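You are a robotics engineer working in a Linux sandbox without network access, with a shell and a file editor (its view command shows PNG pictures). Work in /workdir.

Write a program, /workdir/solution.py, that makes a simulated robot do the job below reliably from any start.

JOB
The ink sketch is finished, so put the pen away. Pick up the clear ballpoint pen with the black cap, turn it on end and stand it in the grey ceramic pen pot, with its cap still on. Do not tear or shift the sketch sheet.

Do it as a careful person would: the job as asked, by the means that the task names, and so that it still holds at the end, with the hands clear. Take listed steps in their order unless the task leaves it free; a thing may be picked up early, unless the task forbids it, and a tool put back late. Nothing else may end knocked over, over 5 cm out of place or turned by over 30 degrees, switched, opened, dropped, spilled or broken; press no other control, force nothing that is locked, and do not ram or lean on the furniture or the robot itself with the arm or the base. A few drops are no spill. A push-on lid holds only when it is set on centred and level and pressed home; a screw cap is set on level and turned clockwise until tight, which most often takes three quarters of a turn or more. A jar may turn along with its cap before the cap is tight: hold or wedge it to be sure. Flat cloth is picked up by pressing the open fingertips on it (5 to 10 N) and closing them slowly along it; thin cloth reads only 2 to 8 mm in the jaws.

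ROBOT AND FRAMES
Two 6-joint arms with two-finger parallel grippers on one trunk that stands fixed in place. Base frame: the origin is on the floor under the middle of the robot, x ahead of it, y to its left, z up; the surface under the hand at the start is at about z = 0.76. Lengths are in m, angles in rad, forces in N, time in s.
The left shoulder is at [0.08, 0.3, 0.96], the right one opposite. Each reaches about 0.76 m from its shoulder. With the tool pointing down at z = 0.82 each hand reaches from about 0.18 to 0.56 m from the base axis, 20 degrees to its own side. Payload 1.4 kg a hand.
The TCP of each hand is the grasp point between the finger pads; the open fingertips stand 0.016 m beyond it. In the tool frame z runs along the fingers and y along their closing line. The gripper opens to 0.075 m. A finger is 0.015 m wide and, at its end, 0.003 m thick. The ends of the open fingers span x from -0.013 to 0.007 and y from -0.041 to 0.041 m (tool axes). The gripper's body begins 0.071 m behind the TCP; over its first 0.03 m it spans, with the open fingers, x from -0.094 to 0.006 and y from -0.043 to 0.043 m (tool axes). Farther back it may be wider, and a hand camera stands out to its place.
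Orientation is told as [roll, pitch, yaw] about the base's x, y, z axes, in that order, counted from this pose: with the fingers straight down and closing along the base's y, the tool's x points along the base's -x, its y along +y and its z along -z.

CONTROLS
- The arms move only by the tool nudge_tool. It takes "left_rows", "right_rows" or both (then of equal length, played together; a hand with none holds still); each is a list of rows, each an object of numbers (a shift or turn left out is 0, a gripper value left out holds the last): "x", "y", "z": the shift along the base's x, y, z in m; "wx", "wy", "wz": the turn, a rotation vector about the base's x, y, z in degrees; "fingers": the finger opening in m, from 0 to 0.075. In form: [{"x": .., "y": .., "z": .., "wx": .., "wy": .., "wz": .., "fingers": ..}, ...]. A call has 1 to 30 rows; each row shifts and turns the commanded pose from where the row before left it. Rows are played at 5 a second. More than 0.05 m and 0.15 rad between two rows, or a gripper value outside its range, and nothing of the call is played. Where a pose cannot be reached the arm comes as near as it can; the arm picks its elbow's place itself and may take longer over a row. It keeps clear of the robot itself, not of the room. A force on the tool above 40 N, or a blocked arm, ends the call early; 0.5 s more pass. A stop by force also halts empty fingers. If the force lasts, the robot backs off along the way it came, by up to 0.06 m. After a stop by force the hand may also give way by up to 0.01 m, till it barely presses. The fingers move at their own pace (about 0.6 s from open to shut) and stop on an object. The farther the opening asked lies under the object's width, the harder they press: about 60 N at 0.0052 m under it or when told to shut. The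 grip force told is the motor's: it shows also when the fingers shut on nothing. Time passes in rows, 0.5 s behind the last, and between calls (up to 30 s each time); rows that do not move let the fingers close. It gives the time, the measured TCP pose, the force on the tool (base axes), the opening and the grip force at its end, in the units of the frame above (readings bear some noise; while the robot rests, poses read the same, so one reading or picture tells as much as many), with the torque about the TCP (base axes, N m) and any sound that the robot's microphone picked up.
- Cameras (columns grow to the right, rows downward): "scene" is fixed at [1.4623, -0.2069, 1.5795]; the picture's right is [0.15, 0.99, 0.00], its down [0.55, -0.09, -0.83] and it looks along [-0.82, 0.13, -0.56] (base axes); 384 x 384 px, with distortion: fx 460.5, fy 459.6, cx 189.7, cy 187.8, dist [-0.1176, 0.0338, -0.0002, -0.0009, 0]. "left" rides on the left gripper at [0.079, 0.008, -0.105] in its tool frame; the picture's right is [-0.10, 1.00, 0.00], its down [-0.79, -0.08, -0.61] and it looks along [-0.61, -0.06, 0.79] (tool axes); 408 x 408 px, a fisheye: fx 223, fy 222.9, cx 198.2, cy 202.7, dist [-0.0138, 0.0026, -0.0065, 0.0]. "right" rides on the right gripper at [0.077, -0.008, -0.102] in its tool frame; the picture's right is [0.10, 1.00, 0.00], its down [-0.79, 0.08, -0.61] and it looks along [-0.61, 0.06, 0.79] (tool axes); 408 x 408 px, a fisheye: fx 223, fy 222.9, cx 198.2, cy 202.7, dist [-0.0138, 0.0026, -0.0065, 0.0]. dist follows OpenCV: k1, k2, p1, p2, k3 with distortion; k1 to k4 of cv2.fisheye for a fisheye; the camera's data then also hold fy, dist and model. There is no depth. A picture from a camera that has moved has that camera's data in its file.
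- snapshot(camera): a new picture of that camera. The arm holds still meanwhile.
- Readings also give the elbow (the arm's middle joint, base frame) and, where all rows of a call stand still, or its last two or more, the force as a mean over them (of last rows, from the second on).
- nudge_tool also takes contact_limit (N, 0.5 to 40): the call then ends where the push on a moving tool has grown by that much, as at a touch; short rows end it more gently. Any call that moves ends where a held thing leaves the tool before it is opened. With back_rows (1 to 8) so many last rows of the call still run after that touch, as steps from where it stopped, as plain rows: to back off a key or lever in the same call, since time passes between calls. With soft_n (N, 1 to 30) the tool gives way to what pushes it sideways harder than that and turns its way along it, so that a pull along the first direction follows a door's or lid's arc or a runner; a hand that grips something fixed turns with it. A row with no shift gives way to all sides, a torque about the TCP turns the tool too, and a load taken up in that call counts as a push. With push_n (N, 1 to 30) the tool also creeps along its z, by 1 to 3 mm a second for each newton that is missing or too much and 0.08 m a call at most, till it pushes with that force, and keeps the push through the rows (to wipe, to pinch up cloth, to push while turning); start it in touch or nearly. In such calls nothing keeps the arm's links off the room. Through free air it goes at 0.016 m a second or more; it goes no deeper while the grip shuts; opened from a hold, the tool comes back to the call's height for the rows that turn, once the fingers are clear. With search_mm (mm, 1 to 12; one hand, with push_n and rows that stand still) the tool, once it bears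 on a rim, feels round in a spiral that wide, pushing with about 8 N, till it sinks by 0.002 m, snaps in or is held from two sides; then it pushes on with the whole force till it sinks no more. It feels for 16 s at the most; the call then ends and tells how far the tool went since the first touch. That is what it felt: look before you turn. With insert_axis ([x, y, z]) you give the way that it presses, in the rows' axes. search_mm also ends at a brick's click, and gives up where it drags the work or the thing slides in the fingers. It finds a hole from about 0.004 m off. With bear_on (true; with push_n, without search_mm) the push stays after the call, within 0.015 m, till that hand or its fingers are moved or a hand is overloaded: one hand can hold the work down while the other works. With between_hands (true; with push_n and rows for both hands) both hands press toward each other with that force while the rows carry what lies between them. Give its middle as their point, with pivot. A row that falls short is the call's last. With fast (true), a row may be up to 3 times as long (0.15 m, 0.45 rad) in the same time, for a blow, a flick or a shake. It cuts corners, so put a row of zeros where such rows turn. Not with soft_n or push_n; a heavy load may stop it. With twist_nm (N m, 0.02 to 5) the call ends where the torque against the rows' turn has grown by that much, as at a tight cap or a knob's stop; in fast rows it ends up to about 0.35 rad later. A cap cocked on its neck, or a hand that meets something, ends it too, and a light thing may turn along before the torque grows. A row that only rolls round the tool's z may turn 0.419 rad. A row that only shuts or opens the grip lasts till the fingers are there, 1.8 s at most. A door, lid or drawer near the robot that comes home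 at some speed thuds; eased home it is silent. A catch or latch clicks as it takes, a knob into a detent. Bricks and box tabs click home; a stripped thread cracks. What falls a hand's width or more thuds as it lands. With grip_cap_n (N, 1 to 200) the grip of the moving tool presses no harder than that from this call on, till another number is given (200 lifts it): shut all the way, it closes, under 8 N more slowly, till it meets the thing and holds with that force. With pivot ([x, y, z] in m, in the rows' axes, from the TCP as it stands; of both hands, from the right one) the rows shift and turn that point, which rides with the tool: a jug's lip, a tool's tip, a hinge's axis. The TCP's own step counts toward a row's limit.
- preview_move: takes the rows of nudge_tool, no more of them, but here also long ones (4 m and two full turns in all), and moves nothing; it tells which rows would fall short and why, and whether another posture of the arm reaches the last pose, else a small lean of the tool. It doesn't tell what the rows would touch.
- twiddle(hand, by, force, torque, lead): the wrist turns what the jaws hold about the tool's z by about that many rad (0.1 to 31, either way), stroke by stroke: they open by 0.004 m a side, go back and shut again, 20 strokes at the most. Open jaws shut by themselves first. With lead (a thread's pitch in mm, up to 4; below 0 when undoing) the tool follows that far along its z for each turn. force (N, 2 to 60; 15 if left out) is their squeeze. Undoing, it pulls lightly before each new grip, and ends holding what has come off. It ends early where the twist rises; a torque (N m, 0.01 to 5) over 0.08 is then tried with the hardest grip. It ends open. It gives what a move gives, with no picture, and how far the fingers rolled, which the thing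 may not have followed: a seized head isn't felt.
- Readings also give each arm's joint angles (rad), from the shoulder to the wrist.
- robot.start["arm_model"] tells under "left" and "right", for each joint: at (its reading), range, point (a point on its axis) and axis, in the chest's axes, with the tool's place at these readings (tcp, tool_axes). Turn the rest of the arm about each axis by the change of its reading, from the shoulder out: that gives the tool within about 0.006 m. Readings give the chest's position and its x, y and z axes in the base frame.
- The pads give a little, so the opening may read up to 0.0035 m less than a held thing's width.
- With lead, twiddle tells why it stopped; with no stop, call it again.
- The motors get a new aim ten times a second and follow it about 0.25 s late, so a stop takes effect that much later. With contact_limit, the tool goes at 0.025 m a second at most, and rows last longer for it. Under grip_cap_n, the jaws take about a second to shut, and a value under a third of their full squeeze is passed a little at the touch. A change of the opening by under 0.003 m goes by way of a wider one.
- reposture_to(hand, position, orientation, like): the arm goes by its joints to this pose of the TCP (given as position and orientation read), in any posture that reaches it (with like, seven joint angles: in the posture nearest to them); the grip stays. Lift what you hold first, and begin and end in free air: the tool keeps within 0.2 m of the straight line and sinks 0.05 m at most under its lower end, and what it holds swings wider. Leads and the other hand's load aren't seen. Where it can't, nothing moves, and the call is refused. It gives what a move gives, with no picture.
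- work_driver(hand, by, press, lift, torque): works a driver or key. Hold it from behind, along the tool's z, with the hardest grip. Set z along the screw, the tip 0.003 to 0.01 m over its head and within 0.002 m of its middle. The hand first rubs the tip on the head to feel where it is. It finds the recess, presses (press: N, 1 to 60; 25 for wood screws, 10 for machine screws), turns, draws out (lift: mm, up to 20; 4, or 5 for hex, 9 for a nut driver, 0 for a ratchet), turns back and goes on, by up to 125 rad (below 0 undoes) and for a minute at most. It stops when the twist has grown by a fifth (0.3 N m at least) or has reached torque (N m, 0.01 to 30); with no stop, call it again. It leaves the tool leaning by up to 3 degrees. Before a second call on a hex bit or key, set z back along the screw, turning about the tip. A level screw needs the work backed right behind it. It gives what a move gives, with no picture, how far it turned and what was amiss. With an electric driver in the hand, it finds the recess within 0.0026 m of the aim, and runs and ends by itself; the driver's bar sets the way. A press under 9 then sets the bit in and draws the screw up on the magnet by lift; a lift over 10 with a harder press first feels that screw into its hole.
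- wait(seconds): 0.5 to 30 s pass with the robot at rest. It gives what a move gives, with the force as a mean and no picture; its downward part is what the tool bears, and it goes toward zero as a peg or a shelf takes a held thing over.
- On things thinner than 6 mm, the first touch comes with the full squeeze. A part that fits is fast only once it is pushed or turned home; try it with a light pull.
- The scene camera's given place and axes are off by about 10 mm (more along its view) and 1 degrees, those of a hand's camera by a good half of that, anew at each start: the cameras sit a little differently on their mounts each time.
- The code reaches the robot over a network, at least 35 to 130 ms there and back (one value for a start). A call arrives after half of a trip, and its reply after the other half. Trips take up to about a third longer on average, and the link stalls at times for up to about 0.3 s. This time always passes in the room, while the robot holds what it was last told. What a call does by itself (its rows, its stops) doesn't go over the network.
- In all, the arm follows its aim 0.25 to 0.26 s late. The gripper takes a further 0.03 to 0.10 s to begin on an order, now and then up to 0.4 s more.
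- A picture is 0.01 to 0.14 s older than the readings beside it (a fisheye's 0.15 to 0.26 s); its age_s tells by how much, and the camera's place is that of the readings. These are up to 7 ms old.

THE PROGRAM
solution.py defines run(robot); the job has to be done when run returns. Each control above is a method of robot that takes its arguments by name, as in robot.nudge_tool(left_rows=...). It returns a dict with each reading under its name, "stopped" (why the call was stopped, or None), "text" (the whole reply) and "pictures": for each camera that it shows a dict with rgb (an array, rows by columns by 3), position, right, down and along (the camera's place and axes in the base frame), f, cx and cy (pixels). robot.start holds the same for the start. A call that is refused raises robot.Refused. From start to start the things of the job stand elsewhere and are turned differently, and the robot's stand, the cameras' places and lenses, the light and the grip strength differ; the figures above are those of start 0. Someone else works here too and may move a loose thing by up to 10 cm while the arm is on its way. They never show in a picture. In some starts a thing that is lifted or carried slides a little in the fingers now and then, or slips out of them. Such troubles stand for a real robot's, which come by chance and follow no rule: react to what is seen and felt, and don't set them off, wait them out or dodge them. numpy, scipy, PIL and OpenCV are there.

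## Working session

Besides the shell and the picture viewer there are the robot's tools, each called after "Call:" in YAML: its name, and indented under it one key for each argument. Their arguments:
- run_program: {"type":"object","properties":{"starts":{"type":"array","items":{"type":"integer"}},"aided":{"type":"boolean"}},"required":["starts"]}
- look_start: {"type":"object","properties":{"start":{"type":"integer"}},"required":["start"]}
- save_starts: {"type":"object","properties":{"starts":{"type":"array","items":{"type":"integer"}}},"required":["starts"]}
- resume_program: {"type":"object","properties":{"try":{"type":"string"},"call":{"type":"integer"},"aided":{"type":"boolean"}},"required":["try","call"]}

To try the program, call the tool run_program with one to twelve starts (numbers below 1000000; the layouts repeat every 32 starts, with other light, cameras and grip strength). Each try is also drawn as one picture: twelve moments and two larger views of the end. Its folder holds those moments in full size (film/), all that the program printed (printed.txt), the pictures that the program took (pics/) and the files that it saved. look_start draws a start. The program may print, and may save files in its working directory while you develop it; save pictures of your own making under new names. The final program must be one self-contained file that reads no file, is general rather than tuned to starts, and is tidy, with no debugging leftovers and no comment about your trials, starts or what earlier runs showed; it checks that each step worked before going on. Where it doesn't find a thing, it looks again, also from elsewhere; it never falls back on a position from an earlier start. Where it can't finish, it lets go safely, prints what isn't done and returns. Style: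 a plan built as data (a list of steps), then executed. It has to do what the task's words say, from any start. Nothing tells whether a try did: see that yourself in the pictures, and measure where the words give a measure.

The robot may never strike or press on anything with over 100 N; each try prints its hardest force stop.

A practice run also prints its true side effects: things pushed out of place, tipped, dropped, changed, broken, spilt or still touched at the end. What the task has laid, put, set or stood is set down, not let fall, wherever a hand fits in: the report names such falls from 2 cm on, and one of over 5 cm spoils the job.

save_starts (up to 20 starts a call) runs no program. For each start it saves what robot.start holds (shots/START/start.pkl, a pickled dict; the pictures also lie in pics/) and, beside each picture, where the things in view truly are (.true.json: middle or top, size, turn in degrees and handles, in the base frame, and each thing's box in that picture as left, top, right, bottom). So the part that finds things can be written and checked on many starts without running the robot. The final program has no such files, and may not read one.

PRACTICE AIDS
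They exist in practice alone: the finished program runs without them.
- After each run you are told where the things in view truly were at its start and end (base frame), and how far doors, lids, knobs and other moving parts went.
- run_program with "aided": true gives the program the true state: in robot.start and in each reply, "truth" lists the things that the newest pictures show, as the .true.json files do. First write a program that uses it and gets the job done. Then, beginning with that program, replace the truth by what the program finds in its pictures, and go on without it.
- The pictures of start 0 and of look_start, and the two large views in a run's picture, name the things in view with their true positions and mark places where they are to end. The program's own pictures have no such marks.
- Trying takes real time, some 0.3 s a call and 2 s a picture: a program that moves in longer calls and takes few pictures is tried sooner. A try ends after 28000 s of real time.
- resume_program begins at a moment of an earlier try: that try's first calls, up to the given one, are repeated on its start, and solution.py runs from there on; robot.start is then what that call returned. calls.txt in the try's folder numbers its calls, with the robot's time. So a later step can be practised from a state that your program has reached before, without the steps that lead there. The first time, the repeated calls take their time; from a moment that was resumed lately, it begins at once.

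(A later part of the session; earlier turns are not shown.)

```bash
cd /workdir; cat src/g_plan.py src/h_job.py
```

```text
# ---------------------------------------------------------------- planning

HOVER = 0.07                        # above the pen, for the first close look
RIM_GAP = 0.02                      # between the pen's tip and the rim, on the way in
STAND_OFF = 0.07                    # short of the pot, for the close look
ROOMY = 0.03                        # a margin that needs no bettering
CAP_GAP = 0.036                     # from the pinch to the cap, which the fingers must not wedge off

STANDING_GRIPS = [Grip(BARREL - CAP_GAP, True, np.radians(lean)) for lean in (20, 10)]
CARRYING_GRIPS = [Grip(to_tip, tip_side, np.radians(lean)) for to_tip in (BARREL - CAP_GAP, 0.065, 0.04)
                  for tip_side in (False, True) for lean in (0, 10, -10, 20, -20, 30, -30)]


def grip_pose(grip, pen, height=0.0):
    """The pose that pinches a lying pen, or one above it. The fingers lean toward the tip."""
    point = pen.mouth + (BARREL - grip.to_tip) * level(pen.heading) + height * UP
    if grip.tip_side:
        return Pose(point, pen.heading + np.pi, -grip.lean)
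    return Pose(point, pen.heading, grip.lean)


def entry_pose(grip, rim, yaw, tilt, height, short=0.0):
    """The pose that holds the pen on end, its tip at a height over the rim and so far short of the pot."""
    behind = short + (grip.to_tip - POT_DEPTH / 2) * np.sin(tilt)
    point = rim - np.multiply.outer(behind, np.ones(3)) * level(yaw) \
        + np.multiply.outer(height + grip.to_tip * np.cos(tilt), UP)
    return Pose(point, yaw, np.pi / 2 - grip.lean + tilt)


def hand_room(pose, beside):
    """How far the hand stays from things as tall as the pot, given how far places lie beside them."""
    parts, radii = hand_parts(pose)
    over = parts[..., 2] - TABLE_Z - POT_HEIGHT
    return (np.hypot(np.maximum(beside(parts), 0), np.maximum(over, 0)) - radii).min(-1)


def beside_pot(pot):
    return lambda points: np.linalg.norm((points - pot.rim)[..., :2], axis=-1) - POT_RADIUS


def merit(margin):
    """Margins as scores to be added up: 0 when roomy, falling ever faster as they shrink."""
    return -np.maximum(1 - margin / ROOMY, 0) ** 2


def strict_merit(margin):
    return np.where(margin > 0.003, 3 * merit(margin), -np.inf)


def reach_merit(side, *poses):
    return strict_merit(np.minimum.reduce([reach_margin(side, pose) for pose in poses]))


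def room_merit(side, pose, table):
    """How well a pose keeps off what stands on the table, and off where the hand was held back before."""
    snagged = sum(np.maximum(1 - apart(pose, snag) / 0.2, 0) for snag in table.snags[side])
    return merit(hand_room(pose, table.headroom)) - 5 * snagged


def grip_merit(side, grip, pen, table, pot):
    """How well a hand can take, or lay down, a pen that lies there."""
    low = grip_pose(grip, pen)
    score = reach_merit(side, low, shifted(low, HOVER * UP)) + room_merit(side, low, table)
    return score + strict_merit(hand_room(low, beside_pot(pot))) if pot else score


def best_entry(side, grip, pot, table):
    """The merit, yaw and tilt of the best way for a hand to bring the pen into the pot."""
    turn, tilt = np.radians(grid(np.arange(-90, 91, 5), [0, -8, 8, 15]))
    yaw = azimuth(pot.rim - shoulder(side)) + turn
    rim = np.append(pot.rim[:2], TABLE_Z + POT_HEIGHT)
    short, over, inside = (entry_pose(grip, rim, yaw, tilt, *where)
                           for where in ((RIM_GAP, STAND_OFF), (RIM_GAP + 0.02,), (-POT_DEPTH,)))
    stretch = max(np.linalg.norm((rim - shoulder(side))[:2]) - 0.6, 0)
    scores = reach_merit(side, short, over, inside) + room_merit(side, inside, table) \
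        - 0.2 * turn ** 2 - 5 * np.abs(tilt) - 30 * stretch
    best = np.argmax(scores)
    return scores[best], yaw[best], tilt[best]


def resting_places(table, pot, origin):
    """Ways for the pen to lie on a free spot, and the merit of each: best on bare wood, on the way to the pot."""
    points = table_points(0.016).reshape(-1, 3) + (PEN_AXIS_Z - TABLE_Z) * UP
    points = points[table.clearance(points) > 0.02]
    index, heading = grid(np.arange(len(points)), np.radians(np.arange(-180, 180, 10)))
    line = points[index, None] + np.linspace(-CAP, BARREL, 9)[:, None] * level(heading)[:, None]
    clearance = table.clearance(line).min(-1)
    if pot:
        clearance = np.minimum(clearance, beside_pot(pot)(line).min(-1) - 0.05)
    free = clearance > 0.015
    scores = 8 * merit(clearance[free] / 2) - 2 * (table.off_paper(line[free]) == 0).any(-1)
    mouths, goal = points[index[free]], pot.rim if pot else origin
    way = np.linalg.norm(mouths - origin, axis=-1) + np.linalg.norm(mouths - goal, axis=-1)
    return Pen(mouths, heading[free], 1.0), scores - 10 * (way - np.linalg.norm(goal - origin))


def best_place(places, scores):
    best = np.argmax(scores)
    return scores[best], Pen(places.mouth[best], places.heading[best], 1.0)


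def make_plan(pen, pot, table, held, regrasp):
    """The steps that take the pen to the pot, from the table or from the hand that holds it."""
    finishers = {(side, grip): best_entry(side, grip, pot, table)[0] - 1.5 * rank
                 for side in SHOULDER_Y for rank, grip in enumerate(STANDING_GRIPS)}
    finishers = {hold: score for hold, score in finishers.items() if score > -np.inf}
    if held:
        starters = {held: 0.0}
    else:
        starters = {(side, grip): grip_merit(side, grip, pen, table, pot) - grip.lean ** 2 + 5 * grip.to_tip
                    for side in SHOULDER_Y for grip in CARRYING_GRIPS}

    def opening(side, grip):
        return [] if held else [Step("pick", side, {"grip": grip})]

    def ending(side):
        return [Step("stand", side, {}), Step("confirm", side, {}), Step("park", side, {})]

    options = [(starters[hold] + finishers[hold], opening(*hold) + ending(hold[0]))
               for hold in finishers if hold in starters and not regrasp]
    places, place_scores = resting_places(table, pot, pen.mouth)
    if len(place_scores):
        retake = {hold: score + grip_merit(*hold, places, table, pot) for hold, score in finishers.items()}
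        for giver in sorted(starters, key=starters.get, reverse=True)[:12]:
            laying = starters[giver] + place_scores + grip_merit(*giver, places, table, pot)
            for (taker, grip), taking in retake.items():
                score, place = best_place(places, laying + taking)
                relay = [Step("lay", giver[0], {"place": place}), Step("pick", taker, {"grip": grip})]
                options.append((score - 2, opening(*giver) + relay + ending(taker)))
    score, plan = max(options, key=lambda option: option[0], default=(-np.inf, []))
    return plan if score > -np.inf else []


def make_retreat(pen, pot, table, held):
    """The steps that leave the hands empty and clear when the job cannot be finished."""
    plan = [Step("park", side, {}) for side in SHOULDER_Y]
    if held:
        places, scores = resting_places(table, pot, pen.mouth)
        if len(scores):
            _, place = best_place(places, scores + grip_merit(*held, places, table, pot))
            plan.insert(0, Step("lay", held[0], {"place": place}))
    return plan


# ---------------------------------------------------------------- the job

VIEWPOINTS = [(side, Pose(np.array(point), *np.radians(turn))) for side, point, turn in [
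    ("right", (0.38, -0.25, 1.05), (0, 32)),
    ("right", (0.34, -0.12, 1.03), (35, 12)),
    ("left", (0.38, 0.22, 1.03), (-20, 22)),
    ("left", (0.30, 0.32, 1.01), (0, 6)),
    ("left", (0.52, 0.14, 1.00), (-20, 30)),
    ("left", (0.36, 0.08, 0.99), (-50, 10)),
    ("left", (0.42, 0.36, 1.02), (30, 30)),
    ("left", (0.32, 0.33, 1.00), (70, 18)),
    ("right", (0.52, -0.14, 1.00), (20, 30)),
    ("right", (0.30, -0.32, 1.01), (0, 6)),
    ("right", (0.52, -0.32, 1.03), (-10, 35)),
]]
USUAL_VIEWPOINTS = 4
PICK_OPENING = 0.034
ROUNDS = 10


class Job:
    """What the robot knows of the scene, and the steps that a plan is made of."""

    def __init__(self, robot):
        self.robot = robot
        self.hands = {side: Hand(robot, side) for side in SHOULDER_Y}
        self.pen = self.pot = self.table = None
        self.doubted = []               # where a close look did not bear a sighting out
        self.regrasp = False            # the pen does not sit in the fingers as it should
        self.done = False

    @property
    def held(self):
        """The side and the grip that hold the pen, or None."""
        return next(((side, hand.grip) for side, hand in self.hands.items() if hand.grip), None)

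    def park(self, hand):
        rest = Pose(np.array([0.32, 1.1 * SHOULDER_Y[hand.side], 1.0]), 0.0, 0.2)
        if np.linalg.norm(hand.aim.point - rest.point) > 0.06:
            hand.travel(rest)

    def take_turn(self, side):
        """The hand of that side, with the other one out of its way."""
        for other in self.hands.values():
            if other.side != side:
                self.park(other)
        return self.hands[side]

    def survey(self):
        """Look the table over for the pen, the pot and free room; from more places while one is missing."""
        views, pens, pots = {side: [] for side in self.hands}, [], []

        def study(view):
            for found, sightings in ((None if self.held else find_pen(view), pens), (find_pot(view), pots)):
                if found:
                    doubts = sum(np.linalg.norm(found[0] - place) < 0.06 for place in self.doubted)
                    sightings.append((found.score - np.linalg.norm(found[0] - view.place) - 0.3 * doubts, found))

        for count, (side, pose) in enumerate(VIEWPOINTS):
            sure = [any(trust > 0.3 for trust, _ in sightings) for sightings in (pens, pots)]
            if count >= USUAL_VIEWPOINTS and (sure[0] or self.held) and sure[1]:
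                break
            hand = self.take_turn(side)
            hand.travel(pose)
            views[side].append(hand.look())
            study(views[side][-1])
        else:
            self.park(hand)
            study(View(self.robot.snapshot(camera="scene")["pictures"]["scene"]))
        pen, self.pot = (max(s, key=lambda sighting: sighting[0])[1] if s else None for s in (pens, pots))
        self.table = TableMap(views.values(), pen, {side: hand.snags for side, hand in self.hands.items()})
        self.pen = self.pen if self.held else pen

    def holds_pen(self, hand):
        return 0.003 < hand.opening < 0.013

    def check_hold(self, hand):
        if not self.holds_pen(hand):
            raise Setback("the pen is not in the fingers")

    def see_pen(self, hand, grip, table_error=0.0):
        """Look at the pen from close by. Tells how far the pinch is off, along the pen and across it."""
        view = hand.look()
        view.place -= table_error * UP
        pen = find_pen(view, near=self.pen)
        if pen is None:
            self.doubted.append(self.pen.mouth)
            self.pen = None
            raise Setback("the pen is not where it was seen")
        self.pen = pen
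        goal = grip_pose(grip, pen)
        if hand_room(goal, beside_pot(self.pot)) < 0.08:
            self.pot = find_pot(view, near=self.pot.rim) or self.pot
        margin = min(reach_margin(hand.side, goal), hand_room(goal, beside_pot(self.pot)))
        if margin < 0 or abs(wrap(goal.yaw - hand.pose.yaw)) > 0.6:
            raise Setback("the pen does not lie as planned")
        offset = hand.pose.point - goal.point
        print(f"  pen seen {pen.mouth.round(3)} {np.degrees(pen.heading):.0f} s {pen.score:.2f} off {(1000 * offset).round()}")  # DEBUG
        return abs(offset @ level(pen.heading)), abs(offset @ level(pen.heading + np.pi / 2))

    def pick(self, hand, grip):
        """Take the lying pen by its barrel."""
        hand.travel(grip_pose(grip, self.pen, HOVER))
        hand.fingers(PICK_OPENING)
        self.see_pen(hand, grip)
        hand.move(grip_pose(grip, self.pen, HOVER))
        hand.come_down(grip_pose(grip, self.pen, 0.035))
        self.see_pen(hand, grip)
        for _ in range(4):
            hand.come_down(grip_pose(grip, self.pen, 0.02))
            along, across = self.see_pen(hand, grip)
            if along < 0.012 and across < 0.005:
                break
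        else:
            raise Setback("the fingers do not line up with the pen")

        if not hand.sink(PEN_AXIS_Z - 0.02):
            raise Setback("the fingers did not meet the table")
        table_error = hand.pose.point[2] - PEN_AXIS_Z
        print(f"  table error {table_error * 1000:.1f}")  # DEBUG
        self.see_pen(hand, grip, table_error)
        for _ in range(4):
            hand.come_down(grip_pose(grip, self.pen, table_error + 0.007))
            hand.sink(PEN_AXIS_Z + table_error + 0.0008)
            along, across = self.see_pen(hand, grip, table_error)
            if along < 0.006 and across < 0.005:
                break
        else:
            raise Setback("the fingers do not line up with the pen")

        hand.fingers(0.0)
        hand.grip = grip
        self.check_hold(hand)
        hand.lift(0.05, pace=0.01)
        self.check_hold(hand)
        hand.look()  # DEBUG

    def lay(self, hand, place):
        """Lay the held pen down on the table."""
        grip = hand.grip
        hand.travel(grip_pose(grip, place, 0.05))
        self.check_hold(hand)
        hand.look()  # DEBUG
        hand.come_down(grip_pose(grip, place, 0.022))
        if not hand.sink(PEN_AXIS_Z - 0.02):
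            raise Setback("the pen did not meet the table")
        print(f"  lay error {(hand.pose.point[2] - PEN_AXIS_Z) * 1000:.1f}")  # DEBUG
        hand.fingers(PICK_OPENING)
        hand.grip, self.pen, self.regrasp = None, None, False
        hand.lift(HOVER, pace=0.01)
        self.pen = find_pen(hand.look(), near=place)
        if self.pen is None:
            raise Setback("the pen does not lie where it was laid")

    def see_pot(self, hand, anywhere=False):
        view = hand.look()
        pot = find_pot(view, near=self.pot.rim) or (anywhere and find_pot(view))
        print(f"  pot seen {pot and (pot.rim.round(3), round(pot.score, 2))}")  # DEBUG
        if not pot:
            if anywhere:
                self.doubted.append(self.pot.rim)
                self.pot = None
            raise Setback("the pot is not where it was seen")
        self.pot = pot
        return view

    def face_pot(self, hand):
        """Bring the held pen, on end, before the pot. Gives the yaw and the tilt for going in."""
        for _ in range(4):
            score, yaw, tilt = best_entry(hand.side, hand.grip, self.pot, self.table)
            if score == -np.inf:
                raise Setback("the pot is out of this hand's reach")
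            rim = np.append(self.pot.rim[:2], TABLE_Z + POT_HEIGHT)
            before = entry_pose(hand.grip, rim, yaw, tilt, RIM_GAP + 0.015, STAND_OFF)
            hand.travel(before._replace(pitch=np.radians(55)))
            self.check_hold(hand)
            self.see_pot(hand, anywhere=True)
            if np.linalg.norm((self.pot.rim - rim)[:2]) < 0.02:
                return yaw, tilt
        raise Setback("the pot does not stay in one place")

    def stand(self, hand):
        """Turn the held pen on end, lower it into the pot until it stands, and let go."""
        grip = hand.grip
        yaw, tilt = self.face_pot(hand)

        def entry(height, short=0.005):
            return entry_pose(grip, self.pot.rim, yaw, tilt, height, short)

        hand.come_down(entry(0, STAND_OFF))
        self.see_pot(hand)
        for _ in range(3):
            hand.come_down(entry(RIM_GAP))
            blocked = hand.sink(entry(-0.025).point[2], pace=0.003)
            view = self.see_pot(hand)
            pinch = hand.pose.point
            tip = pinch + grip.to_tip * pen_direction(grip, hand.axes)
            centred = np.linalg.norm((pinch - entry(0).point)[:2]) < 0.012
            print(f"  entry blocked {blocked} off {((pinch - entry(0).point) * 1000).round()}")  # DEBUG
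            if pen_enters(view, self.pot, pinch, tip) and centred and not blocked:
                break
        else:
            self.regrasp = True
            raise Setback("the pen does not go into the pot")

        hand.lift(entry(0.025 - POT_DEPTH).point[2] - pinch[2], pace=0.005)
        if not hand.sink(entry(-POT_DEPTH - 0.025).point[2]):
            self.regrasp = True
            raise Setback("the pen did not meet the pot's floor")
        print(f"  floor {((hand.pose.point - entry(-POT_DEPTH).point) * 1000).round()}")  # DEBUG
        hand.look()  # DEBUG
        self.check_hold(hand)
        hand.lift(0.006)
        hand.fingers(PICK_OPENING)
        hand.grip = self.pen = None
        hand.move(shifted(hand.aim, -0.1 * hand.aim_axes[:, 2]), pace=0.01)

    def confirm(self, hand):
        """See, from beside the pot, that the pen stands in it."""
        grip = STANDING_GRIPS[0]
        rim = np.append(self.pot.rim[:2], TABLE_Z + POT_HEIGHT)
        _, yaw, _ = best_entry(hand.side, grip, self.pot, self.table)
        for turn in (0, 0.5, -0.5):
            pose = entry_pose(grip, rim, yaw + turn, 0.0, -0.02, 0.11)
            if reach_margin(hand.side, pose) > 0.005:
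                hand.travel(pose)
                view = hand.look()
                pot = find_pot(view, near=rim) or find_pot(view)
                print(f"  standing {pot and (round(pot.score, 2), round(standing_score(view, pot), 2))}")  # DEBUG
                if pot and standing_score(view, pot) > 0.55:
                    self.done = True
                    return
        raise Setback("the pen is not seen in the pot")

    def recover(self):
        """After a setback: keep a pen that is still held, and bring the hands up."""
        for hand in self.hands.values():
            if hand.grip and not self.holds_pen(hand):
                hand.grip, self.pen, self.regrasp = None, None, False
            if not hand.grip and hand.opening < 0.025:
                hand.fingers(PICK_OPENING)
            at_pot = hand.aim.pitch > np.radians(50)
            rise = TABLE_Z + (POT_HEIGHT + 0.03 if at_pot else 0.06) - lowest_point(hand.aim, hand.grip)
            if rise > 0.005:
                hand.lift(rise)

    def next_plan(self):
        """Look round as far as needed, and plan the rest of the job."""
        if not (self.pot and (self.pen or self.held)):
            self.survey()
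        if not self.pot:
            raise Setback("the pot was not found")
        if not (self.pen or self.held):
            side = min(SHOULDER_Y, key=lambda s: np.linalg.norm(self.pot.rim - shoulder(s)))
            return [Step("confirm", side, {}), Step("park", side, {})]
        plan = make_plan(self.pen, self.pot, self.table, self.held, self.regrasp)
        if not plan:
            self.doubted += [self.pen.mouth, self.pot.rim]
            self.pot = None
            raise Setback("no way to take the pen to the pot was found")
        return plan

    def attempt(self, planner):
        """Run the steps of one plan, up to the first setback."""
        try:
            self.recover()
            for step in planner():
                print(f"{step.action}: {step.side} hand")
                print("  ", step.details)  # DEBUG
                getattr(self, step.action)(self.take_turn(step.side), **step.details)
        except (Setback, self.robot.Refused) as setback:
            print("setback:", setback)


def run(robot):
    job = Job(robot)
    for _ in range(ROUNDS):
        job.attempt(job.next_plan)
        if job.done:
            loose = any(hand.popped for hand in job.hands.values())
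            print("the pen stands in the pot" + ("; not done: its cap was heard to come loose" if loose else ""))
            return
    job.attempt(lambda: make_retreat(job.pen, job.pot, job.table, job.held))
    print("not done: the pen does not stand in the pot")
```

```bash
cd /workdir; cat src/a_head.py src/b_view.py src/c_pen.py src/d_pot.py src/d_qcheck.py src/e_table.py
```

```text
"""Stand the capped ballpoint pen in the pen pot.

The hands look the table over, a plan is built as a list of steps, and the steps are run.
Where no single hand can both take the pen and reach the pot, the plan has one hand lay the
pen on a free spot of the table from which it is taken again. Every step checks its outcome;
after a setback the robot looks again and plans anew.
"""
from collections import namedtuple

import cv2
import numpy as np
from scipy import ndimage
from scipy.optimize import least_squares
from scipy.spatial.transform import Rotation

TABLE_Z = 0.76
UP = np.array([0.0, 0.0, 1.0])

PEN_AXIS_Z = TABLE_Z + 0.005
BARREL = 0.126                      # from the writing tip to the mouth of the cap
CAP = 0.038

POT_RADIUS = 0.034
POT_WALL = 0.004
POT_HEIGHT = 0.090
POT_DEPTH = 0.086

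PINCH = 0.012                       # how far beyond the TCP a thing lying on the table is held
SHOULDER_Y = {"left": 0.3, "right": -0.3}

Pen = namedtuple("Pen", "mouth heading score")      # heading: from the cap toward the tip
Pot = namedtuple("Pot", "rim axis score")           # rim: the middle of the opening
Pose = namedtuple("Pose", "point yaw pitch")        # of the pinch; pitch swings the fingers off the camera's side
Grip = namedtuple("Grip", "to_tip tip_side lean")   # tip_side: the camera is over the tip, not over the cap
Step = namedtuple("Step", "action side details")


class Setback(Exception):
    """A step did not turn out as planned."""


def level(angle):
    """The horizontal unit vector(s) at this azimuth."""
    angle = np.asarray(angle, float)
    return np.stack([np.cos(angle), np.sin(angle), np.zeros_like(angle)], -1)


def azimuth(vector):
    return np.arctan2(vector[..., 1], vector[..., 0])


def unit(vector):
    return vector / (np.linalg.norm(vector, axis=-1, keepdims=True) + 1e-12)


def wrap(angle):
    return (angle + np.pi) % (2 * np.pi) - np.pi


def grid(*axes):
    """Every combination of the given values, one flat array per axis."""
    return [a.ravel() for a in np.meshgrid(*axes, indexing="ij")]


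# ---------------------------------------------------------------- pictures

class View:
    """One picture, with what is needed to look up points of the base frame in it."""

    def __init__(self, picture):
        rgb = cv2.GaussianBlur(np.asarray(picture["rgb"], np.float32), (0, 0), 0.5)
        self.place = np.array(picture["position"], float)
        self.axes = np.array([picture["right"], picture["down"], picture["along"]], float)
        self.focal = np.array([picture["f"], picture.get("fy", picture["f"])])
        self.centre = np.array([picture["cx"], picture["cy"]])
        self.dist = np.array(picture.get("dist", np.zeros(4)), float)
        self.fisheye = picture.get("model") == "fisheye"
        self.light = np.log(rgb.max(axis=2) + 8)
        soft = cv2.GaussianBlur(rgb, (0, 0), 0.7)
        self.warmth = (soft[..., 0] - soft[..., 2]) / (soft[..., 0] + soft[..., 2] + 16)
        self.wood = np.clip((self.warmth - 0.2) / 0.08, 0, 1)
        wood_light = np.median(self.light[self.wood == 1]) if (self.wood == 1).any() else np.log(150)
        self.blue = np.log(rgb[..., 2] + 8)
        self.paper = np.clip((self.blue - wood_light + 0.25) / 0.15, 0, 1)
        self.surface = cv2.morphologyEx(np.maximum(self.wood, self.paper).astype(np.float32),
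                                        cv2.MORPH_CLOSE, np.ones((3, 3), np.uint8))
        self.clear = np.ones(rgb.shape[:2], np.float32)
        if self.fisheye:
            rows, columns = np.indices(self.clear.shape)
            radius = np.hypot(columns - self.centre[0], rows - self.centre[1])
            self.clear[radius > 1.02 * self.focal[0]] = 0

    def project(self, points):
        q = (np.asarray(points) - self.place) @ self.axes.T
        side = np.hypot(q[..., 0], q[..., 1]) + 1e-9
        angle = np.arctan2(side, q[..., 2])
        if self.fisheye:
            t, terms = np.minimum(angle, 1.4), self.dist[3::-1]
        else:
            t, terms = np.tan(np.minimum(angle, 0.9)), self.dist[1::-1]
        radius = t * np.polyval(np.append(terms, 1.0), t * t)
        return self.centre + self.focal * q[..., :2] * (radius / side)[..., None]

    @staticmethod
    def read(layer, pixels):
        """A layer's values at (column, row) places; NaN outside the picture."""
        pixels = np.asarray(pixels)
        return ndimage.map_coordinates(layer, [pixels[..., 1], pixels[..., 0]], order=1, cval=np.nan)

    def sample(self, layer, points):
        """A layer's values at points of the base frame; NaN where they are out of sight."""
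        pixels = self.project(points)
        return np.where(self.read(self.clear, pixels) > 0.5, self.read(layer, pixels), np.nan)

    def hide_gripper(self, tcp, axes, opening):
        """Mark the pixels that show the camera's own gripper."""
        gap = opening / 2
        finger = np.array([[0.002, gap, 0.018], [0.002, gap + 0.003, 0.018], [-0.013, gap, 0.012],
                           [0.007, gap + 0.024, -0.052], [0.007, gap + 0.024, -0.064],
                           [0.007, gap, -0.064], [-0.07, gap, -0.071], [-0.07, gap + 0.03, -0.071]])
        palm = np.array([[0.007, y, z] for y in (-0.07, -0.03, 0, 0.03, 0.07) for z in (-0.062, -0.14)])
        body = np.zeros(self.clear.shape, np.uint8)
        for part in (finger, finger * [1, -1, 1], palm):
            pixels = self.project(tcp + part @ axes.T).round().astype(np.int32)
            cv2.fillConvexPoly(body, cv2.convexHull(pixels), 1)
        self.clear[cv2.dilate(body, np.ones((3, 3), np.uint8)) > 0] = 0


class Mount:
    """Where a hand's camera really sits, learned from the fingertips in its pictures."""

    SHIFTS = np.stack(grid(*[np.arange(-0.014, 0.0141, 0.001)] * 2, np.arange(-0.016, 0.0161, 0.002)), -1)
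    SIGHT = np.array([[0, 1, 0], [0.85, 0, 0.53], [-0.53, 0, 0.85]])    # across and along the view
    PICTURES = 6

    def __init__(self):
        self.votes = np.zeros(len(self.SHIFTS))
        self.count = 0

    def learn(self, view, tcp, axes, opening):
        if self.count >= self.PICTURES or opening < 0.025:
            return
        gap = opening / 2
        share = np.linspace(0.05, 1, 6)[:, None]
        outer = (1 - share) * [0.002, gap + 0.002, 0.017] + share * [0.006, gap + 0.007, -0.012]
        inner = (1 - share) * [0.000, gap, 0.016] + share * [-0.026, gap, -0.004]
        outline = np.vstack([outer, inner, np.tile([0.002, gap + 0.001, 0.0175], (2, 1))])
        outward = np.repeat([[0, 0.0009, 0], [0, -0.0009, 0], [0.001, 0, 0.001]], [6, 6, 2], axis=0)
        outline, outward = (np.vstack([p, p * [1, -1, 1]]) for p in (outline, outward))
        points = outline - (self.SHIFTS @ self.SIGHT)[:, None]
        outside, inside = (view.read(view.light, view.project(tcp + (points + side * outward) @ axes.T))
                           for side in (1, -1))
        self.votes += np.clip(np.nan_to_num(outside - inside), -0.3, 1.0).mean(axis=1)
        self.count += 1

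    @property
    def shift(self):
        """From the camera's given place to its real one, in tool axes."""
        weight = np.clip(self.votes - 0.9 * self.votes.max(), 0, None)
        return weight @ self.SHIFTS @ self.SIGHT / (weight.sum() + 1e-9)


def table_points(step):
    """A square grid over the part of the table that the hands can reach."""
    x, y = np.meshgrid(np.arange(0.08, 0.92, step), np.arange(-0.68, 0.68, step), indexing="ij")
    return np.stack([x, y, np.full_like(x, TABLE_Z)], -1)


def seen_mean(values, least, otherwise=0.0):
    """The mean along the last axis, where at least that share of the values was in sight."""
    seen = np.isfinite(values)
    mean = np.where(seen, values, 0).sum(-1) / np.maximum(seen.sum(-1), 1)
    return np.where(seen.mean(-1) >= least, mean, otherwise)


# ---------------------------------------------------------------- finding the pen

def valley(view, layer, points, sideways):
    """How much lower a layer is at the points than on the lower of their two sides."""
    return np.fmin(view.sample(layer, points + sideways), view.sample(layer, points - sideways)) \
        - view.sample(layer, points)


def pen_score(view, middles, headings, contrast=1.0):
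    """0 to 1: is there a black cap at each middle, with a clear, inked barrel running on from it?"""
    along = level(headings)[:, None]
    across = level(headings + np.pi / 2)[:, None]
    middles = middles[:, None]
    pixel = np.linalg.norm(middles - view.place, axis=-1, keepdims=True) / view.focal[0]

    cap = middles + np.linspace(-0.014, 0.014, 5)[:, None] * along
    core = np.fmin(*(view.sample(view.light, cap + side * 0.002 * across) for side in (-1, 1)))
    flank = np.fmin(*(view.sample(view.light, cap + side * (0.008 + pixel) * across) for side in (-1, 1)))
    narrow = seen_mean(np.clip((flank - core) / (0.5 * contrast), 0, 1), 0.5)
    beyond = view.sample(view.light, middles + np.array([-0.034, -0.030, 0.029, 0.033])[:, None] * along)
    short = seen_mean(np.clip((beyond - seen_mean(core, 0.1)[:, None]) / 0.5, 0, 1), 0.5)

    barrel = middles + np.linspace(0.042, 0.124, 18)[:, None] * along
    ink = valley(view, view.light, barrel, (0.002 + 1.3 * pixel) * across)
    grey = valley(view, view.warmth, barrel, (0.004 + 1.3 * pixel) * across)
    on_paper = valley(view, view.blue, barrel, (0.003 + 1.3 * pixel) * across) * view.sample(view.paper, barrel)
    shows = np.maximum(np.maximum(ink, 0) / 0.25 + np.maximum(grey, 0) / 0.15, on_paper / 0.1)
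    line = seen_mean(np.clip(shows / contrast, 0, 1), 0.6)
    return narrow * (0.4 + 0.6 * short) * line


def lies_on_table(view, middle, heading):
    """0 to 1: is there wood or paper on both sides of such a pen?"""
    line = middle + np.linspace(-0.025, 0.14, 20)[:, None] * level(heading)
    sides = [view.sample(view.surface, line + side * 0.016 * level(heading + np.pi / 2)) for side in (-1, 1)]
    return float(np.clip((min(seen_mean(side, 0.25, 0.7) for side in sides) - 0.3) / 0.45, 0, 1))


def dark_spots(view, count):
    """The places on the table that look most like something small and black."""
    step = 0.002
    points = table_points(step) + (PEN_AXIS_Z - TABLE_Z) * UP
    offset = points - view.place
    light = view.sample(view.light, points)
    seen = np.isfinite(light) & (np.hypot(offset[..., 0], offset[..., 1]) < -2.2 * offset[..., 2])
    light = np.where(seen, light, 0).astype(np.float32)
    closed = cv2.morphologyEx(light, cv2.MORPH_CLOSE, cv2.getStructuringElement(cv2.MORPH_ELLIPSE, (13, 13)))
    dark = ndimage.gaussian_filter(np.clip(closed - light, 0, 1.2) * seen, 0.005 / step)
    surface = ndimage.uniform_filter(np.where(seen, view.sample(view.surface, points), 0.5), 21)
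    dark *= np.clip((surface - 0.3) / 0.35, 0, 1)
    peaks = (dark == ndimage.maximum_filter(dark, 7)) & (dark > 0.15)
    return points[peaks][np.argsort(-dark[peaks])[:count]]


def best_pen_near(view, middle, headings, forward, sideways, contrast=1.0):
    heading, a, b = grid(headings, forward, sideways)
    middles = middle + a[:, None] * level(heading) + b[:, None] * level(heading + np.pi / 2)
    scores = pen_score(view, middles, heading, contrast)
    best = np.argmax(scores)
    return middles[best], heading[best], scores[best]


def cap_middle(view, middle, heading):
    """Slide a cap's length along the pen to where it covers the dark stretch best."""
    along, across = level(heading), level(heading + np.pi / 2)
    stations = np.arange(-0.050, 0.0501, 0.001)
    strip = middle + stations[:, None, None] * along + np.linspace(-0.002, 0.002, 5)[:, None] * across
    light = seen_mean(view.sample(view.light, strip), 0.5, np.nan)
    if np.isfinite(light).sum() < 40:
        return middle
    black, bright = np.nanpercentile(light, [20, 85])
    dark = np.nan_to_num(np.clip(2 - 4 * (light - black) / (bright - black + 0.01), -1, 1))
    cover = np.convolve(dark, np.hanning(round(CAP * 1000) + 18) ** 0.3, "same")
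    return middle + stations[np.argmax(cover)] * along


def polish_pen(view, middle, heading):
    """The pen's exact place, from a rough one."""
    middle, heading, _ = best_pen_near(view, middle, heading + np.radians(np.arange(-3, 3.1, 0.75)),
                                       [-0.006, 0, 0.006], np.arange(-0.004, 0.0041, 0.001), 2.0)
    middle, heading, _ = best_pen_near(view, cap_middle(view, middle, heading),
                                       heading + np.radians(np.arange(-1.5, 1.6, 0.25)),
                                       [0], np.arange(-0.002, 0.0021, 0.0005), 4.0)
    score = float(pen_score(view, middle[None], np.array([heading]))[0])
    return Pen(middle + CAP / 2 * level(heading), wrap(heading), score)


def find_pen(view, near=None):
    """The pen where it lies on the table, or None. A place where it is expected is tried first."""
    found = []
    if near is not None:
        middle, heading, _ = best_pen_near(
            view, near.mouth - CAP / 2 * level(near.heading), near.heading + np.radians(np.arange(-9, 9.1, 1.5)),
            np.arange(-0.036, 0.037, 0.009), np.arange(-0.03, 0.031, 0.002))
        pen = polish_pen(view, middle, heading)
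        if pen.score > 0.7:
            return pen
        found.append(pen._replace(score=pen.score + 0.2))
    for spot in dark_spots(view, 12):
        middle, heading, score = best_pen_near(view, spot, np.radians(np.arange(0, 360, 1.5)),
                                               [-0.008, 0, 0.008], [-0.003, 0, 0.003])
        if score > 0.2:
            pen = polish_pen(view, middle, heading)
            found.append(pen._replace(score=pen.score * lies_on_table(view, middle, heading)))
    pen = max(found, key=lambda p: p.score, default=None)
    return pen if pen and pen.score > 0.55 else None


# ---------------------------------------------------------------- finding the pot

def pot_frame(view, rim, axis):
    """Unit vectors in the plane of the opening: away from the camera, and across."""
    across = unit(np.cross(axis, rim - view.place))
    return np.cross(across, axis), across


def pot_outline(view, rim, axis, grow=0.0):
    """Points round the pot's silhouette, for one rim or a column of them."""
    away, across = pot_frame(view, rim, axis)
    lean = np.arcsin(np.minimum(POT_RADIUS / np.abs(((rim - view.place) * away).sum(-1)), 0.6))[..., None]
    arc, side = np.linspace(-1, 1, 15), np.linspace(0.1, 0.85, 8)
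    edge = np.pi / 2 + lean
    angle = np.concatenate([arc * edge, edge + 0 * side, -edge + 0 * side,
                            np.pi + arc[2:-2] * (np.pi - edge)], -1)[..., None]
    depth = np.concatenate([0 * arc - grow, side * POT_HEIGHT, side * POT_HEIGHT,
                            0 * arc[2:-2] + POT_HEIGHT - 0.002 + grow])[:, None]
    radial = np.cos(angle) * away[..., None, :] + np.sin(angle) * across[..., None, :]
    return rim[..., None, :] + (POT_RADIUS + grow) * radial - depth * axis


def pot_ring(view, rim, axis, radius):
    """Points round the opening, beginning on the far side."""
    away, across = pot_frame(view, rim, axis)
    angle = np.radians(np.arange(0, 360, 15))[:, None]
    return rim[..., None, :] + radius * (np.cos(angle) * away[..., None, :] + np.sin(angle) * across[..., None, :])


def pot_score(view, rim, axis, slack):
    """0 to 1: is there a grey cylinder of the pot's size under each rim, standing on the table?"""
    inside, outside = (pot_outline(view, rim, axis, side * slack) for side in (-1, 1))
    warmth = view.sample(view.warmth, inside)
    warmer = (view.sample(view.warmth, outside) - warmth) / 0.1
    differs = np.abs(view.sample(view.light, outside) - view.sample(view.light, inside)) / 0.4
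    edge = np.clip(np.maximum(warmer, np.minimum(differs, 0.7)), 0, 1) * np.clip((0.22 - warmth) / 0.12, 0, 1)
    mouth = pot_ring(view, rim, axis, 0.016)[..., ::3, :]
    body = np.concatenate([mouth - depth * axis for depth in (0, 0.025, 0.05, 0.07)], -2)
    grey = seen_mean(np.clip((0.2 - view.sample(view.warmth, body)) / 0.1, 0, 1), 0.2)
    dark = seen_mean(np.clip((np.log(190) - view.sample(view.light, mouth)) / 0.3, 0, 1), 0.3)
    footing = seen_mean(view.sample(view.surface, outside[..., -11:, :]), 0.3, 0.8)
    return seen_mean(edge, 0.3) * grey * dark * (0.4 + 0.6 * footing)


def fit_pot(view, rim):
    """Pull the pot's outline and the inner edge of its lip onto the edges in the picture."""
    def shape(values, grow=0.0):
        centre, axis = rim + values[:3], unit(np.append(values[3:], 1.0))
        return view.project(np.vstack([pot_outline(view, centre, axis, grow),
                                       pot_ring(view, centre, axis, POT_RADIUS - POT_WALL - grow)]))

    values = np.zeros(5)
    scale = view.focal[0] / np.linalg.norm(rim - view.place)
    for reach in (0.012, 0.007, 0.004, 0.003):
        pixels = shape(values)
        tangent = unit(np.gradient(pixels, axis=0))
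        normal = unit(shape(values, 0.002) - pixels)
        ring = slice(len(pixels) - 24, None)
        across = tangent[ring] @ [[0, 1], [-1, 0]]
        normal[ring] = across * -np.sign((across * normal[ring]).sum(-1, keepdims=True))
        offsets = np.linspace(-1, 1, 25) * max(reach * scale, 2.0)
        probes = pixels[:, None] + offsets[:, None] * normal[:, None]
        inner, outer = probes - normal[:, None], probes + normal[:, None]
        brighter = view.read(view.light, outer) - view.read(view.light, inner)
        strength = 3 * (view.read(view.warmth, outer) - view.read(view.warmth, inner)) + 0.4 * np.abs(brighter)
        strength[ring] = brighter[ring] * (reach < 0.005)
        strength = np.nan_to_num(strength * view.read(view.clear, inner) * view.read(view.clear, outer))
        best = strength.argmax(axis=1)
        weight = np.clip(strength.max(axis=1) / 0.3, 0, 1) * np.isfinite(view.read(view.light, pixels))
        edges = probes[np.arange(len(best)), best]

        def misfit(v):
            return np.concatenate([weight * ((shape(v) - edges) * normal).sum(-1), v / [0.1, 0.1, 0.015, 0.06, 0.06]])

        values = least_squares(misfit, values, loss="cauchy", x_scale=[0.01, 0.01, 0.01, 0.1, 0.1]).x
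    return rim + values[:3], unit(np.append(values[3:], 1.0))


def find_pot(view, near=None):
    """The pot, anywhere on the table or within a few centimetres of a given rim, or None."""
    if near is None:
        step = 0.007
        rims = table_points(step).reshape(-1, 3) + POT_HEIGHT * UP
        rims = rims[view.sample(view.warmth, rims) < 0.2]
    else:
        step = 0.005
        rims = near + np.stack(grid(*[np.arange(-0.03, 0.031, step)] * 2, [-0.01, 0, 0.01]), -1)
    scores = pot_score(view, rims, UP, step)
    found = []
    while len(found) < 3 and len(scores) and scores.max() > 0.35:
        start = rims[np.argmax(scores)]
        scores[np.linalg.norm(rims - start, axis=1) < 0.06] = 0
        rim, axis = fit_pot(view, start)
        slack = 0.001 + 2 * np.linalg.norm(rim - view.place) / view.focal[0]
        if abs(rim[2] - TABLE_Z - POT_HEIGHT) < 0.05:
            found.append(Pot(rim, axis, float(pot_score(view, rim, axis, slack))))
    pot = max(found, key=lambda p: p.score, default=None)
    return pot if pot and pot.score > 0.55 else None


# ---------------------------------------------------------------- the pen and the pot together

def ink_line(view, starts, ends, shares):
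    """Points along lines, and how strongly a thin dark line shows at each."""
    points = starts[..., None, :] + shares[:, None] * (ends - starts)[..., None, :]
    sideways = unit(np.cross((ends - starts)[..., None, :], points - view.place))
    pixel = np.linalg.norm(points - view.place, axis=-1, keepdims=True) / view.focal[0]
    return points, valley(view, view.light, points, (0.002 + 1.3 * pixel) * sideways)


def pen_enters(view, pot, pinch, tip):
    """Does the held pen show inside the pot's opening, and not in front of its near wall?"""
    across = unit(np.cross(tip - pinch, tip - view.place))
    at_pinch, at_tip = grid(np.arange(-0.002, 0.0021, 0.001), np.arange(-0.012, 0.0121, 0.0005))
    points, ink = ink_line(view, pinch + at_pinch[:, None] * across, tip + at_tip[:, None] * across,
                           np.arange(0.15, 1.0, 0.007))
    best = np.argmax(seen_mean(np.clip(ink, 0, 0.6), 0.3))
    rays, ink = points[best] - view.place, ink[best]
    drop = np.minimum(rays @ pot.axis, -1e-6)
    on_rim = view.place + rays * ((pot.rim - view.place) @ pot.axis / drop)[:, None] - pot.rim
    radius, far = np.linalg.norm(on_rim, axis=-1), on_rim @ (pot.rim - view.place) > 0
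    opening = far & (radius < POT_RADIUS - POT_WALL)
    near_wall = ~far & (radius > POT_RADIUS + POT_WALL)
    inside, before = (np.median(np.nan_to_num(ink[part])) if part.any() else 0.0 for part in (opening, near_wall))
    print(f"  enters: inside {inside:.2f} ({opening.sum()}) before {before:.2f} ({near_wall.sum()}) off {at_tip[best]:.4f}")  # DEBUG
    return inside > 0.12 and before < 0.4 * inside


def standing_score(view, pot):
    """0 to 1: does a pen with a black cap lean out of the pot, from its floor over its rim?"""
    toward, foot, askew = grid(np.radians(np.arange(0, 360, 3)), [0.027, 0.02, 0.01, 0.0], [-0.3, 0, 0.3])
    tips = pot.rim - POT_DEPTH * pot.axis - foot[:, None] * level(toward + askew)
    along = unit(pot.rim + 0.027 * level(toward) - tips)
    points = tips[:, None] + (BARREL + np.array([0.005, 0.012, 0.019, 0.026, 0.033]))[:, None] * along[:, None]
    sideways = unit(np.cross(along[:, None], points - view.place))
    pixel = np.linalg.norm(points - view.place, axis=-1, keepdims=True) / view.focal[0]
    core = np.fmin(*(view.sample(view.light, points + side * 0.002 * sideways) for side in (-1, 1)))
    flank = np.fmin(*(view.sample(view.light, points + side * (0.009 + pixel) * sideways) for side in (-1, 1)))
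    cap = seen_mean(np.clip((flank - core) / 0.6, 0, 1), 0.7)
    _, ink = ink_line(view, tips, tips + BARREL * along, np.linspace(0.6, 0.85, 8))
    scores = cap * (0.6 + 0.4 * seen_mean(np.clip(ink / 0.2, 0, 1), 0.5))
    view.best = tips[np.argmax(scores)], along[np.argmax(scores)], cap[np.argmax(scores)]  # DEBUG
    return scores.max()


# ---------------------------------------------------------------- free room on the table

def chart(views, points, pen):
    """For a grid of table points: how near one camera came, and what is blocked, under something bulky, paper."""
    nearest = np.full(points.shape[:2], np.inf)
    wood, flat = np.zeros((2,) + nearest.shape, bool)
    for view in views:
        surface = view.sample(view.surface, points)
        distance = np.linalg.norm(points - view.place, axis=-1)
        better = np.isfinite(surface) & (distance < np.minimum(nearest, 0.6))
        nearest[better] = distance[better]
        flat[better] = surface[better] > 0.5
        wood[better] = view.sample(view.wood, points[better]) > 0.5
    seen = np.isfinite(nearest)
    paper = ndimage.binary_opening(ndimage.binary_closing(flat & ~wood), np.ones((7, 7)))
    free = flat & (wood | ndimage.binary_dilation(paper, iterations=2))
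    if pen is not None:
        offset = points - pen.mouth
        along, across = offset @ level(pen.heading), offset @ level(pen.heading + np.pi / 2)
        free |= (np.abs(across) < 0.04) & (along > -CAP - 0.03) & (along < BARREL + 0.03)
    free = ~ndimage.binary_opening(~free, np.ones((2, 2)))
    regions, _ = ndimage.label(ndimage.binary_opening(free, np.ones((7, 7))))
    top = np.zeros(free.shape, np.uint8)
    if regions.any():
        largest = regions == np.argmax(np.bincount(regions.ravel())[1:]) + 1
        cv2.fillConvexPoly(top, cv2.convexHull(np.argwhere(largest)[:, ::-1].astype(np.int32)), 1)
    things = ndimage.binary_erosion(top, iterations=4) & seen & ~free
    border = paper & ndimage.binary_dilation(ndimage.binary_opening(wood, np.ones((5, 5))), iterations=6)
    return nearest, seen & (~free | (top == 0) | border), ndimage.binary_opening(things, np.ones((4, 4))), paper


class TableMap:
    """How far each place is from the table's edge, from things, and from the sheet's border with its holders."""

    STEP = 0.004

    def __init__(self, views_by_hand, pen, snags):
        self.snags = snags              # for each side, the poses where its hand was held back
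        points = table_points(self.STEP)
        self.origin = points[0, 0]
        distance, *masks = map(np.array, zip(*(chart(views, points, pen) for views in views_by_hand)))
        trusted = distance < 1.3 * distance.min(axis=0)
        blocked, bulky, paper = ((mask & trusted).any(axis=0) for mask in masks)
        self.clearance = self.distance_from(blocked | ~trusted.any(axis=0))
        self.headroom = self.distance_from(bulky)
        self.off_paper = self.distance_from(paper)

    def distance_from(self, taken):
        """A function that tells how far points lie from the taken cells."""
        layer = ndimage.distance_transform_edt(~taken) * self.STEP if taken.any() else np.ones(taken.shape)

        def distance(points):
            cells = np.moveaxis((points - self.origin)[..., :2] / self.STEP, -1, 0)
            return ndimage.map_coordinates(layer, cells, order=0, mode="nearest")

        return distance
```

```bash
cd /workdir/dev; cat track.py; python track.py 015_start23 015_start20 015_start21; ls ../runs/015_start23; cat ../runs/015_start23/notes.txt | tail -20
```

```text
"""truth of pen/pot at each picture, pen in tool frame"""
import sys,pickle,numpy as np
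sys.path.insert(0,'/workdir/dev')
from vis import *
for run in sys.argv[1:]:
    L=pickle.load(open(f'/workdir/runs/{run}/log.pkl','rb')); notes={}
    for l in open(f'/workdir/runs/{run}/notes.txt'):
        if l.startswith('[') and 'seen' not in l and '{' not in l: i,t=l[1:].split(']',1); notes.setdefault(int(i),[]).append(t.strip())
    print('==',run); lp=lq=None; lh=None; out=[]
    for i,(n,k,o) in enumerate(L):
        T={t['name']:t for t in o.get('truth',[])}
        if 'left_position' in o: last=o
        if 'pen pot' in T:
            q=np.array(T['pen pot']['centre'])
            if lq is None or np.linalg.norm(q-lq)>0.0015: out.append(f'\n[{i}] POT {q}'); lq=q
        if n in('snapshot','start') and 'ballpoint pen' in T:
            p=np.array(T['ballpoint pen']['centre']); c=np.array(T['pen cap']['centre']) if 'pen cap' in T else None
            h=k.get('camera')
            if h in('left','right') and 0.003<last[h+'_gripper_width']<0.02 and c is not None:
                t,A,w=rd(last,h); u=unit(p-c); tip=p+0.073*u
                out.append(f'\n[{i}] held {h[0]} tip(tool) {((tip-t)@A*1e3).round()} ang {np.degrees(np.arctan2(u@A[:,2],abs(u@A[:,0]))):.0f} tip {tip.round(3)} w {w}')
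            elif lp is None or np.linalg.norm(p-lp)>0.002: out.append(f'\n[{i}] PEN {p} {c}'); lp=p
        for t in notes.get(i,[]): out.append(f' | {t}')
    print(''.join(out).strip())
== 015_start23
[0] POT [ 0.712 -0.256  0.805]
[0] PEN [0.562 0.141 0.765] [0.534 0.207 0.766] | pick: left hand | table error -0.3
[48] held l tip(tool) [-88.  -4.  31.] ang 12 tip [0.583 0.077 0.791] w 0.0064 | lay: left hand
[50] held l tip(tool) [-93.  -6.  28.] ang 10 tip [ 0.428 -0.078  0.819] w 0.0064 | lay error 0.8
[70] PEN [ 0.395 -0.016  0.765] [0.36  0.047 0.765] | pick: right hand | table error 0.2
[108] held r tip(tool) [81. -8. 44.] ang 21 tip [ 0.427 -0.083  0.8  ] w 0.0064 | stand: right hand
[110] held r tip(tool) [84.  1. 46.] ang 22 tip [ 0.618 -0.258  0.878] w 0.0064
[113] held r tip(tool) [81. -1. 45.] ang 23 tip [ 0.646 -0.258  0.852] w 0.0064
[134] held r tip(tool) [83.  2. 46.] ang 23 tip [ 0.715 -0.253  0.821] w 0.0064 | entry blocked False off [  1.   1. -29.] | enters: inside 0.62 (4) before -0.02 (39) off -0.0005 | floor [ 4.  1. -1.]
[154] held r tip(tool) [81.  2. 46.] ang 23 tip [ 0.72  -0.253  0.764] w 0.0064
[157] POT [ 0.708 -0.25   0.805] | confirm: right hand
[159] PEN [ 0.698 -0.251  0.826] [ 0.66  -0.254  0.887] | standing (0.91, np.float64(0.68)) | park: right hand | the pen stands in the pot
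== 015_start20
[0] POT [0.544 0.025 0.805]
[0] PEN [0.263 0.391 0.765] [0.196 0.418 0.766] | pick: left hand | table error 2.3
[47] held l tip(tool) [-42.   0.  10.] ang -9 tip [0.325 0.362 0.806] w 0.0067 | lay: left hand
[50] held l tip(tool) [-44.  -1.   6.] ang -7 tip [0.286 0.382 0.815] w 0.0067 | lay error -0.4
[70] PEN [0.33  0.322 0.765] [0.372 0.263 0.766] | pick: left hand | table error 3.8
[107] held l tip(tool) [82. 12. 47.] ang 21 tip [0.283 0.383 0.807] w 0.0067 | stand: left hand
[109] held l tip(tool) [79.  6. 39.] ang 21 tip [0.466 0.084 0.888] w 0.0067
[112] held l tip(tool) [75.  5. 39.] ang 21 tip [0.481 0.062 0.843] w 0.0067
[134] held l tip(tool) [75.  3. 40.] ang 22 tip [0.542 0.024 0.817] w 0.0067 | entry blocked False off [ -5.  -3. -29.] | enters: inside 0.58 (6) before -0.02 (37) off -0.0010 | floor [-1. -6.  2.]
[153] held l tip(tool) [75.  3. 39.] ang 21 tip [0.548 0.02  0.763] w 0.0067
[155] POT [0.542 0.024 0.806]
[156] POT [0.538 0.023 0.805] | confirm: left hand
[158] PEN [0.528 0.027 0.826] [0.493 0.041 0.887] | standing (0.72, np.float64(0.76)) | park: left hand | the pen stands in the pot
== 015_start21
[0] POT [ 0.595 -0.235  0.805]
[0] PEN [0.562 0.141 0.765] [0.534 0.207 0.766] | pick: left hand | table error 9.8
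[43] held l tip(tool) [-64.   1.  62.] ang 31 tip [0.584 0.075 0.792] w 0.0065 | lay: left hand
[45] held l tip(tool) [-54.  11.  64.] ang 32 tip [ 0.463 -0.066  0.796] w 0.0065 | lay error 13.3
[60] PEN [ 0.433 -0.008  0.764] [0.396 0.053 0.765] | pick: right hand | table error 6.6
[96] held r tip(tool) [88. 12. 52.] ang 20 tip [ 0.469 -0.073  0.797] w 0.0066 | stand: right hand
[98] held r tip(tool) [87.  6. 43.] ang 21 tip [ 0.5   -0.244  0.886] w 0.0065
[101] held r tip(tool) [85.  7. 41.] ang 20 tip [ 0.526 -0.243  0.846] w 0.0065
[121] held r tip(tool) [85.  6. 43.] ang 21 tip [ 0.589 -0.237  0.821] w 0.0065 | entry blocked False off [ -3.  -4. -27.] | enters: inside 0.56 (7) before -0.02 (33) off 0.0005 | floor [ 1. -3.  1.]
[140] held r tip(tool) [84.  5. 42.] ang 20 tip [ 0.594 -0.237  0.764] w 0.0065
[143] POT [ 0.594 -0.237  0.805] | confirm: right hand
[145] PEN [ 0.586 -0.245  0.826] [ 0.558 -0.271  0.886] | standing (0.94, np.float64(0.73)) | park: right hand | the pen stands in the pot
calls.txt
film
film.png
log.pkl
notes.txt
pics
printed.txt
solution.py
[74]   pen seen [0.364 0.026 0.765] -62 s 1.00 off [ 7. 11. 71.]
[78]   pen seen [0.365 0.025 0.765] -63 s 1.00 off [-0.  4. 36.]
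[82]   pen seen [0.365 0.027 0.765] -62 s 1.00 off [-1. -2. 20.]
[97]   table error 0.2
[98]   pen seen [0.365 0.028 0.765] -62 s 1.00 off [-1. -3.  0.]
[105]   pen seen [0.364 0.029 0.765] -62 s 1.00 off [ 1. -3.  1.]
[108] stand: right hand
[108]    {}
[110]   pot seen (array([ 0.712, -0.254,  0.849]), 1.0)
[113]   pot seen (array([ 0.716, -0.254,  0.847]), 0.85)
[134]   pot seen (array([ 0.715, -0.256,  0.849]), 0.84)
[134]   entry blocked False off [  1.   1. -29.]
[134]   enters: inside 0.62 (4) before -0.02 (39) off -0.0005
[153]   floor [ 4.  1. -1.]
[157] confirm: right hand
[157]    {}
[159]   standing (0.91, np.float64(0.68))
[159] park: right hand
[159]    {}
[160] the pen stands in the pot
```

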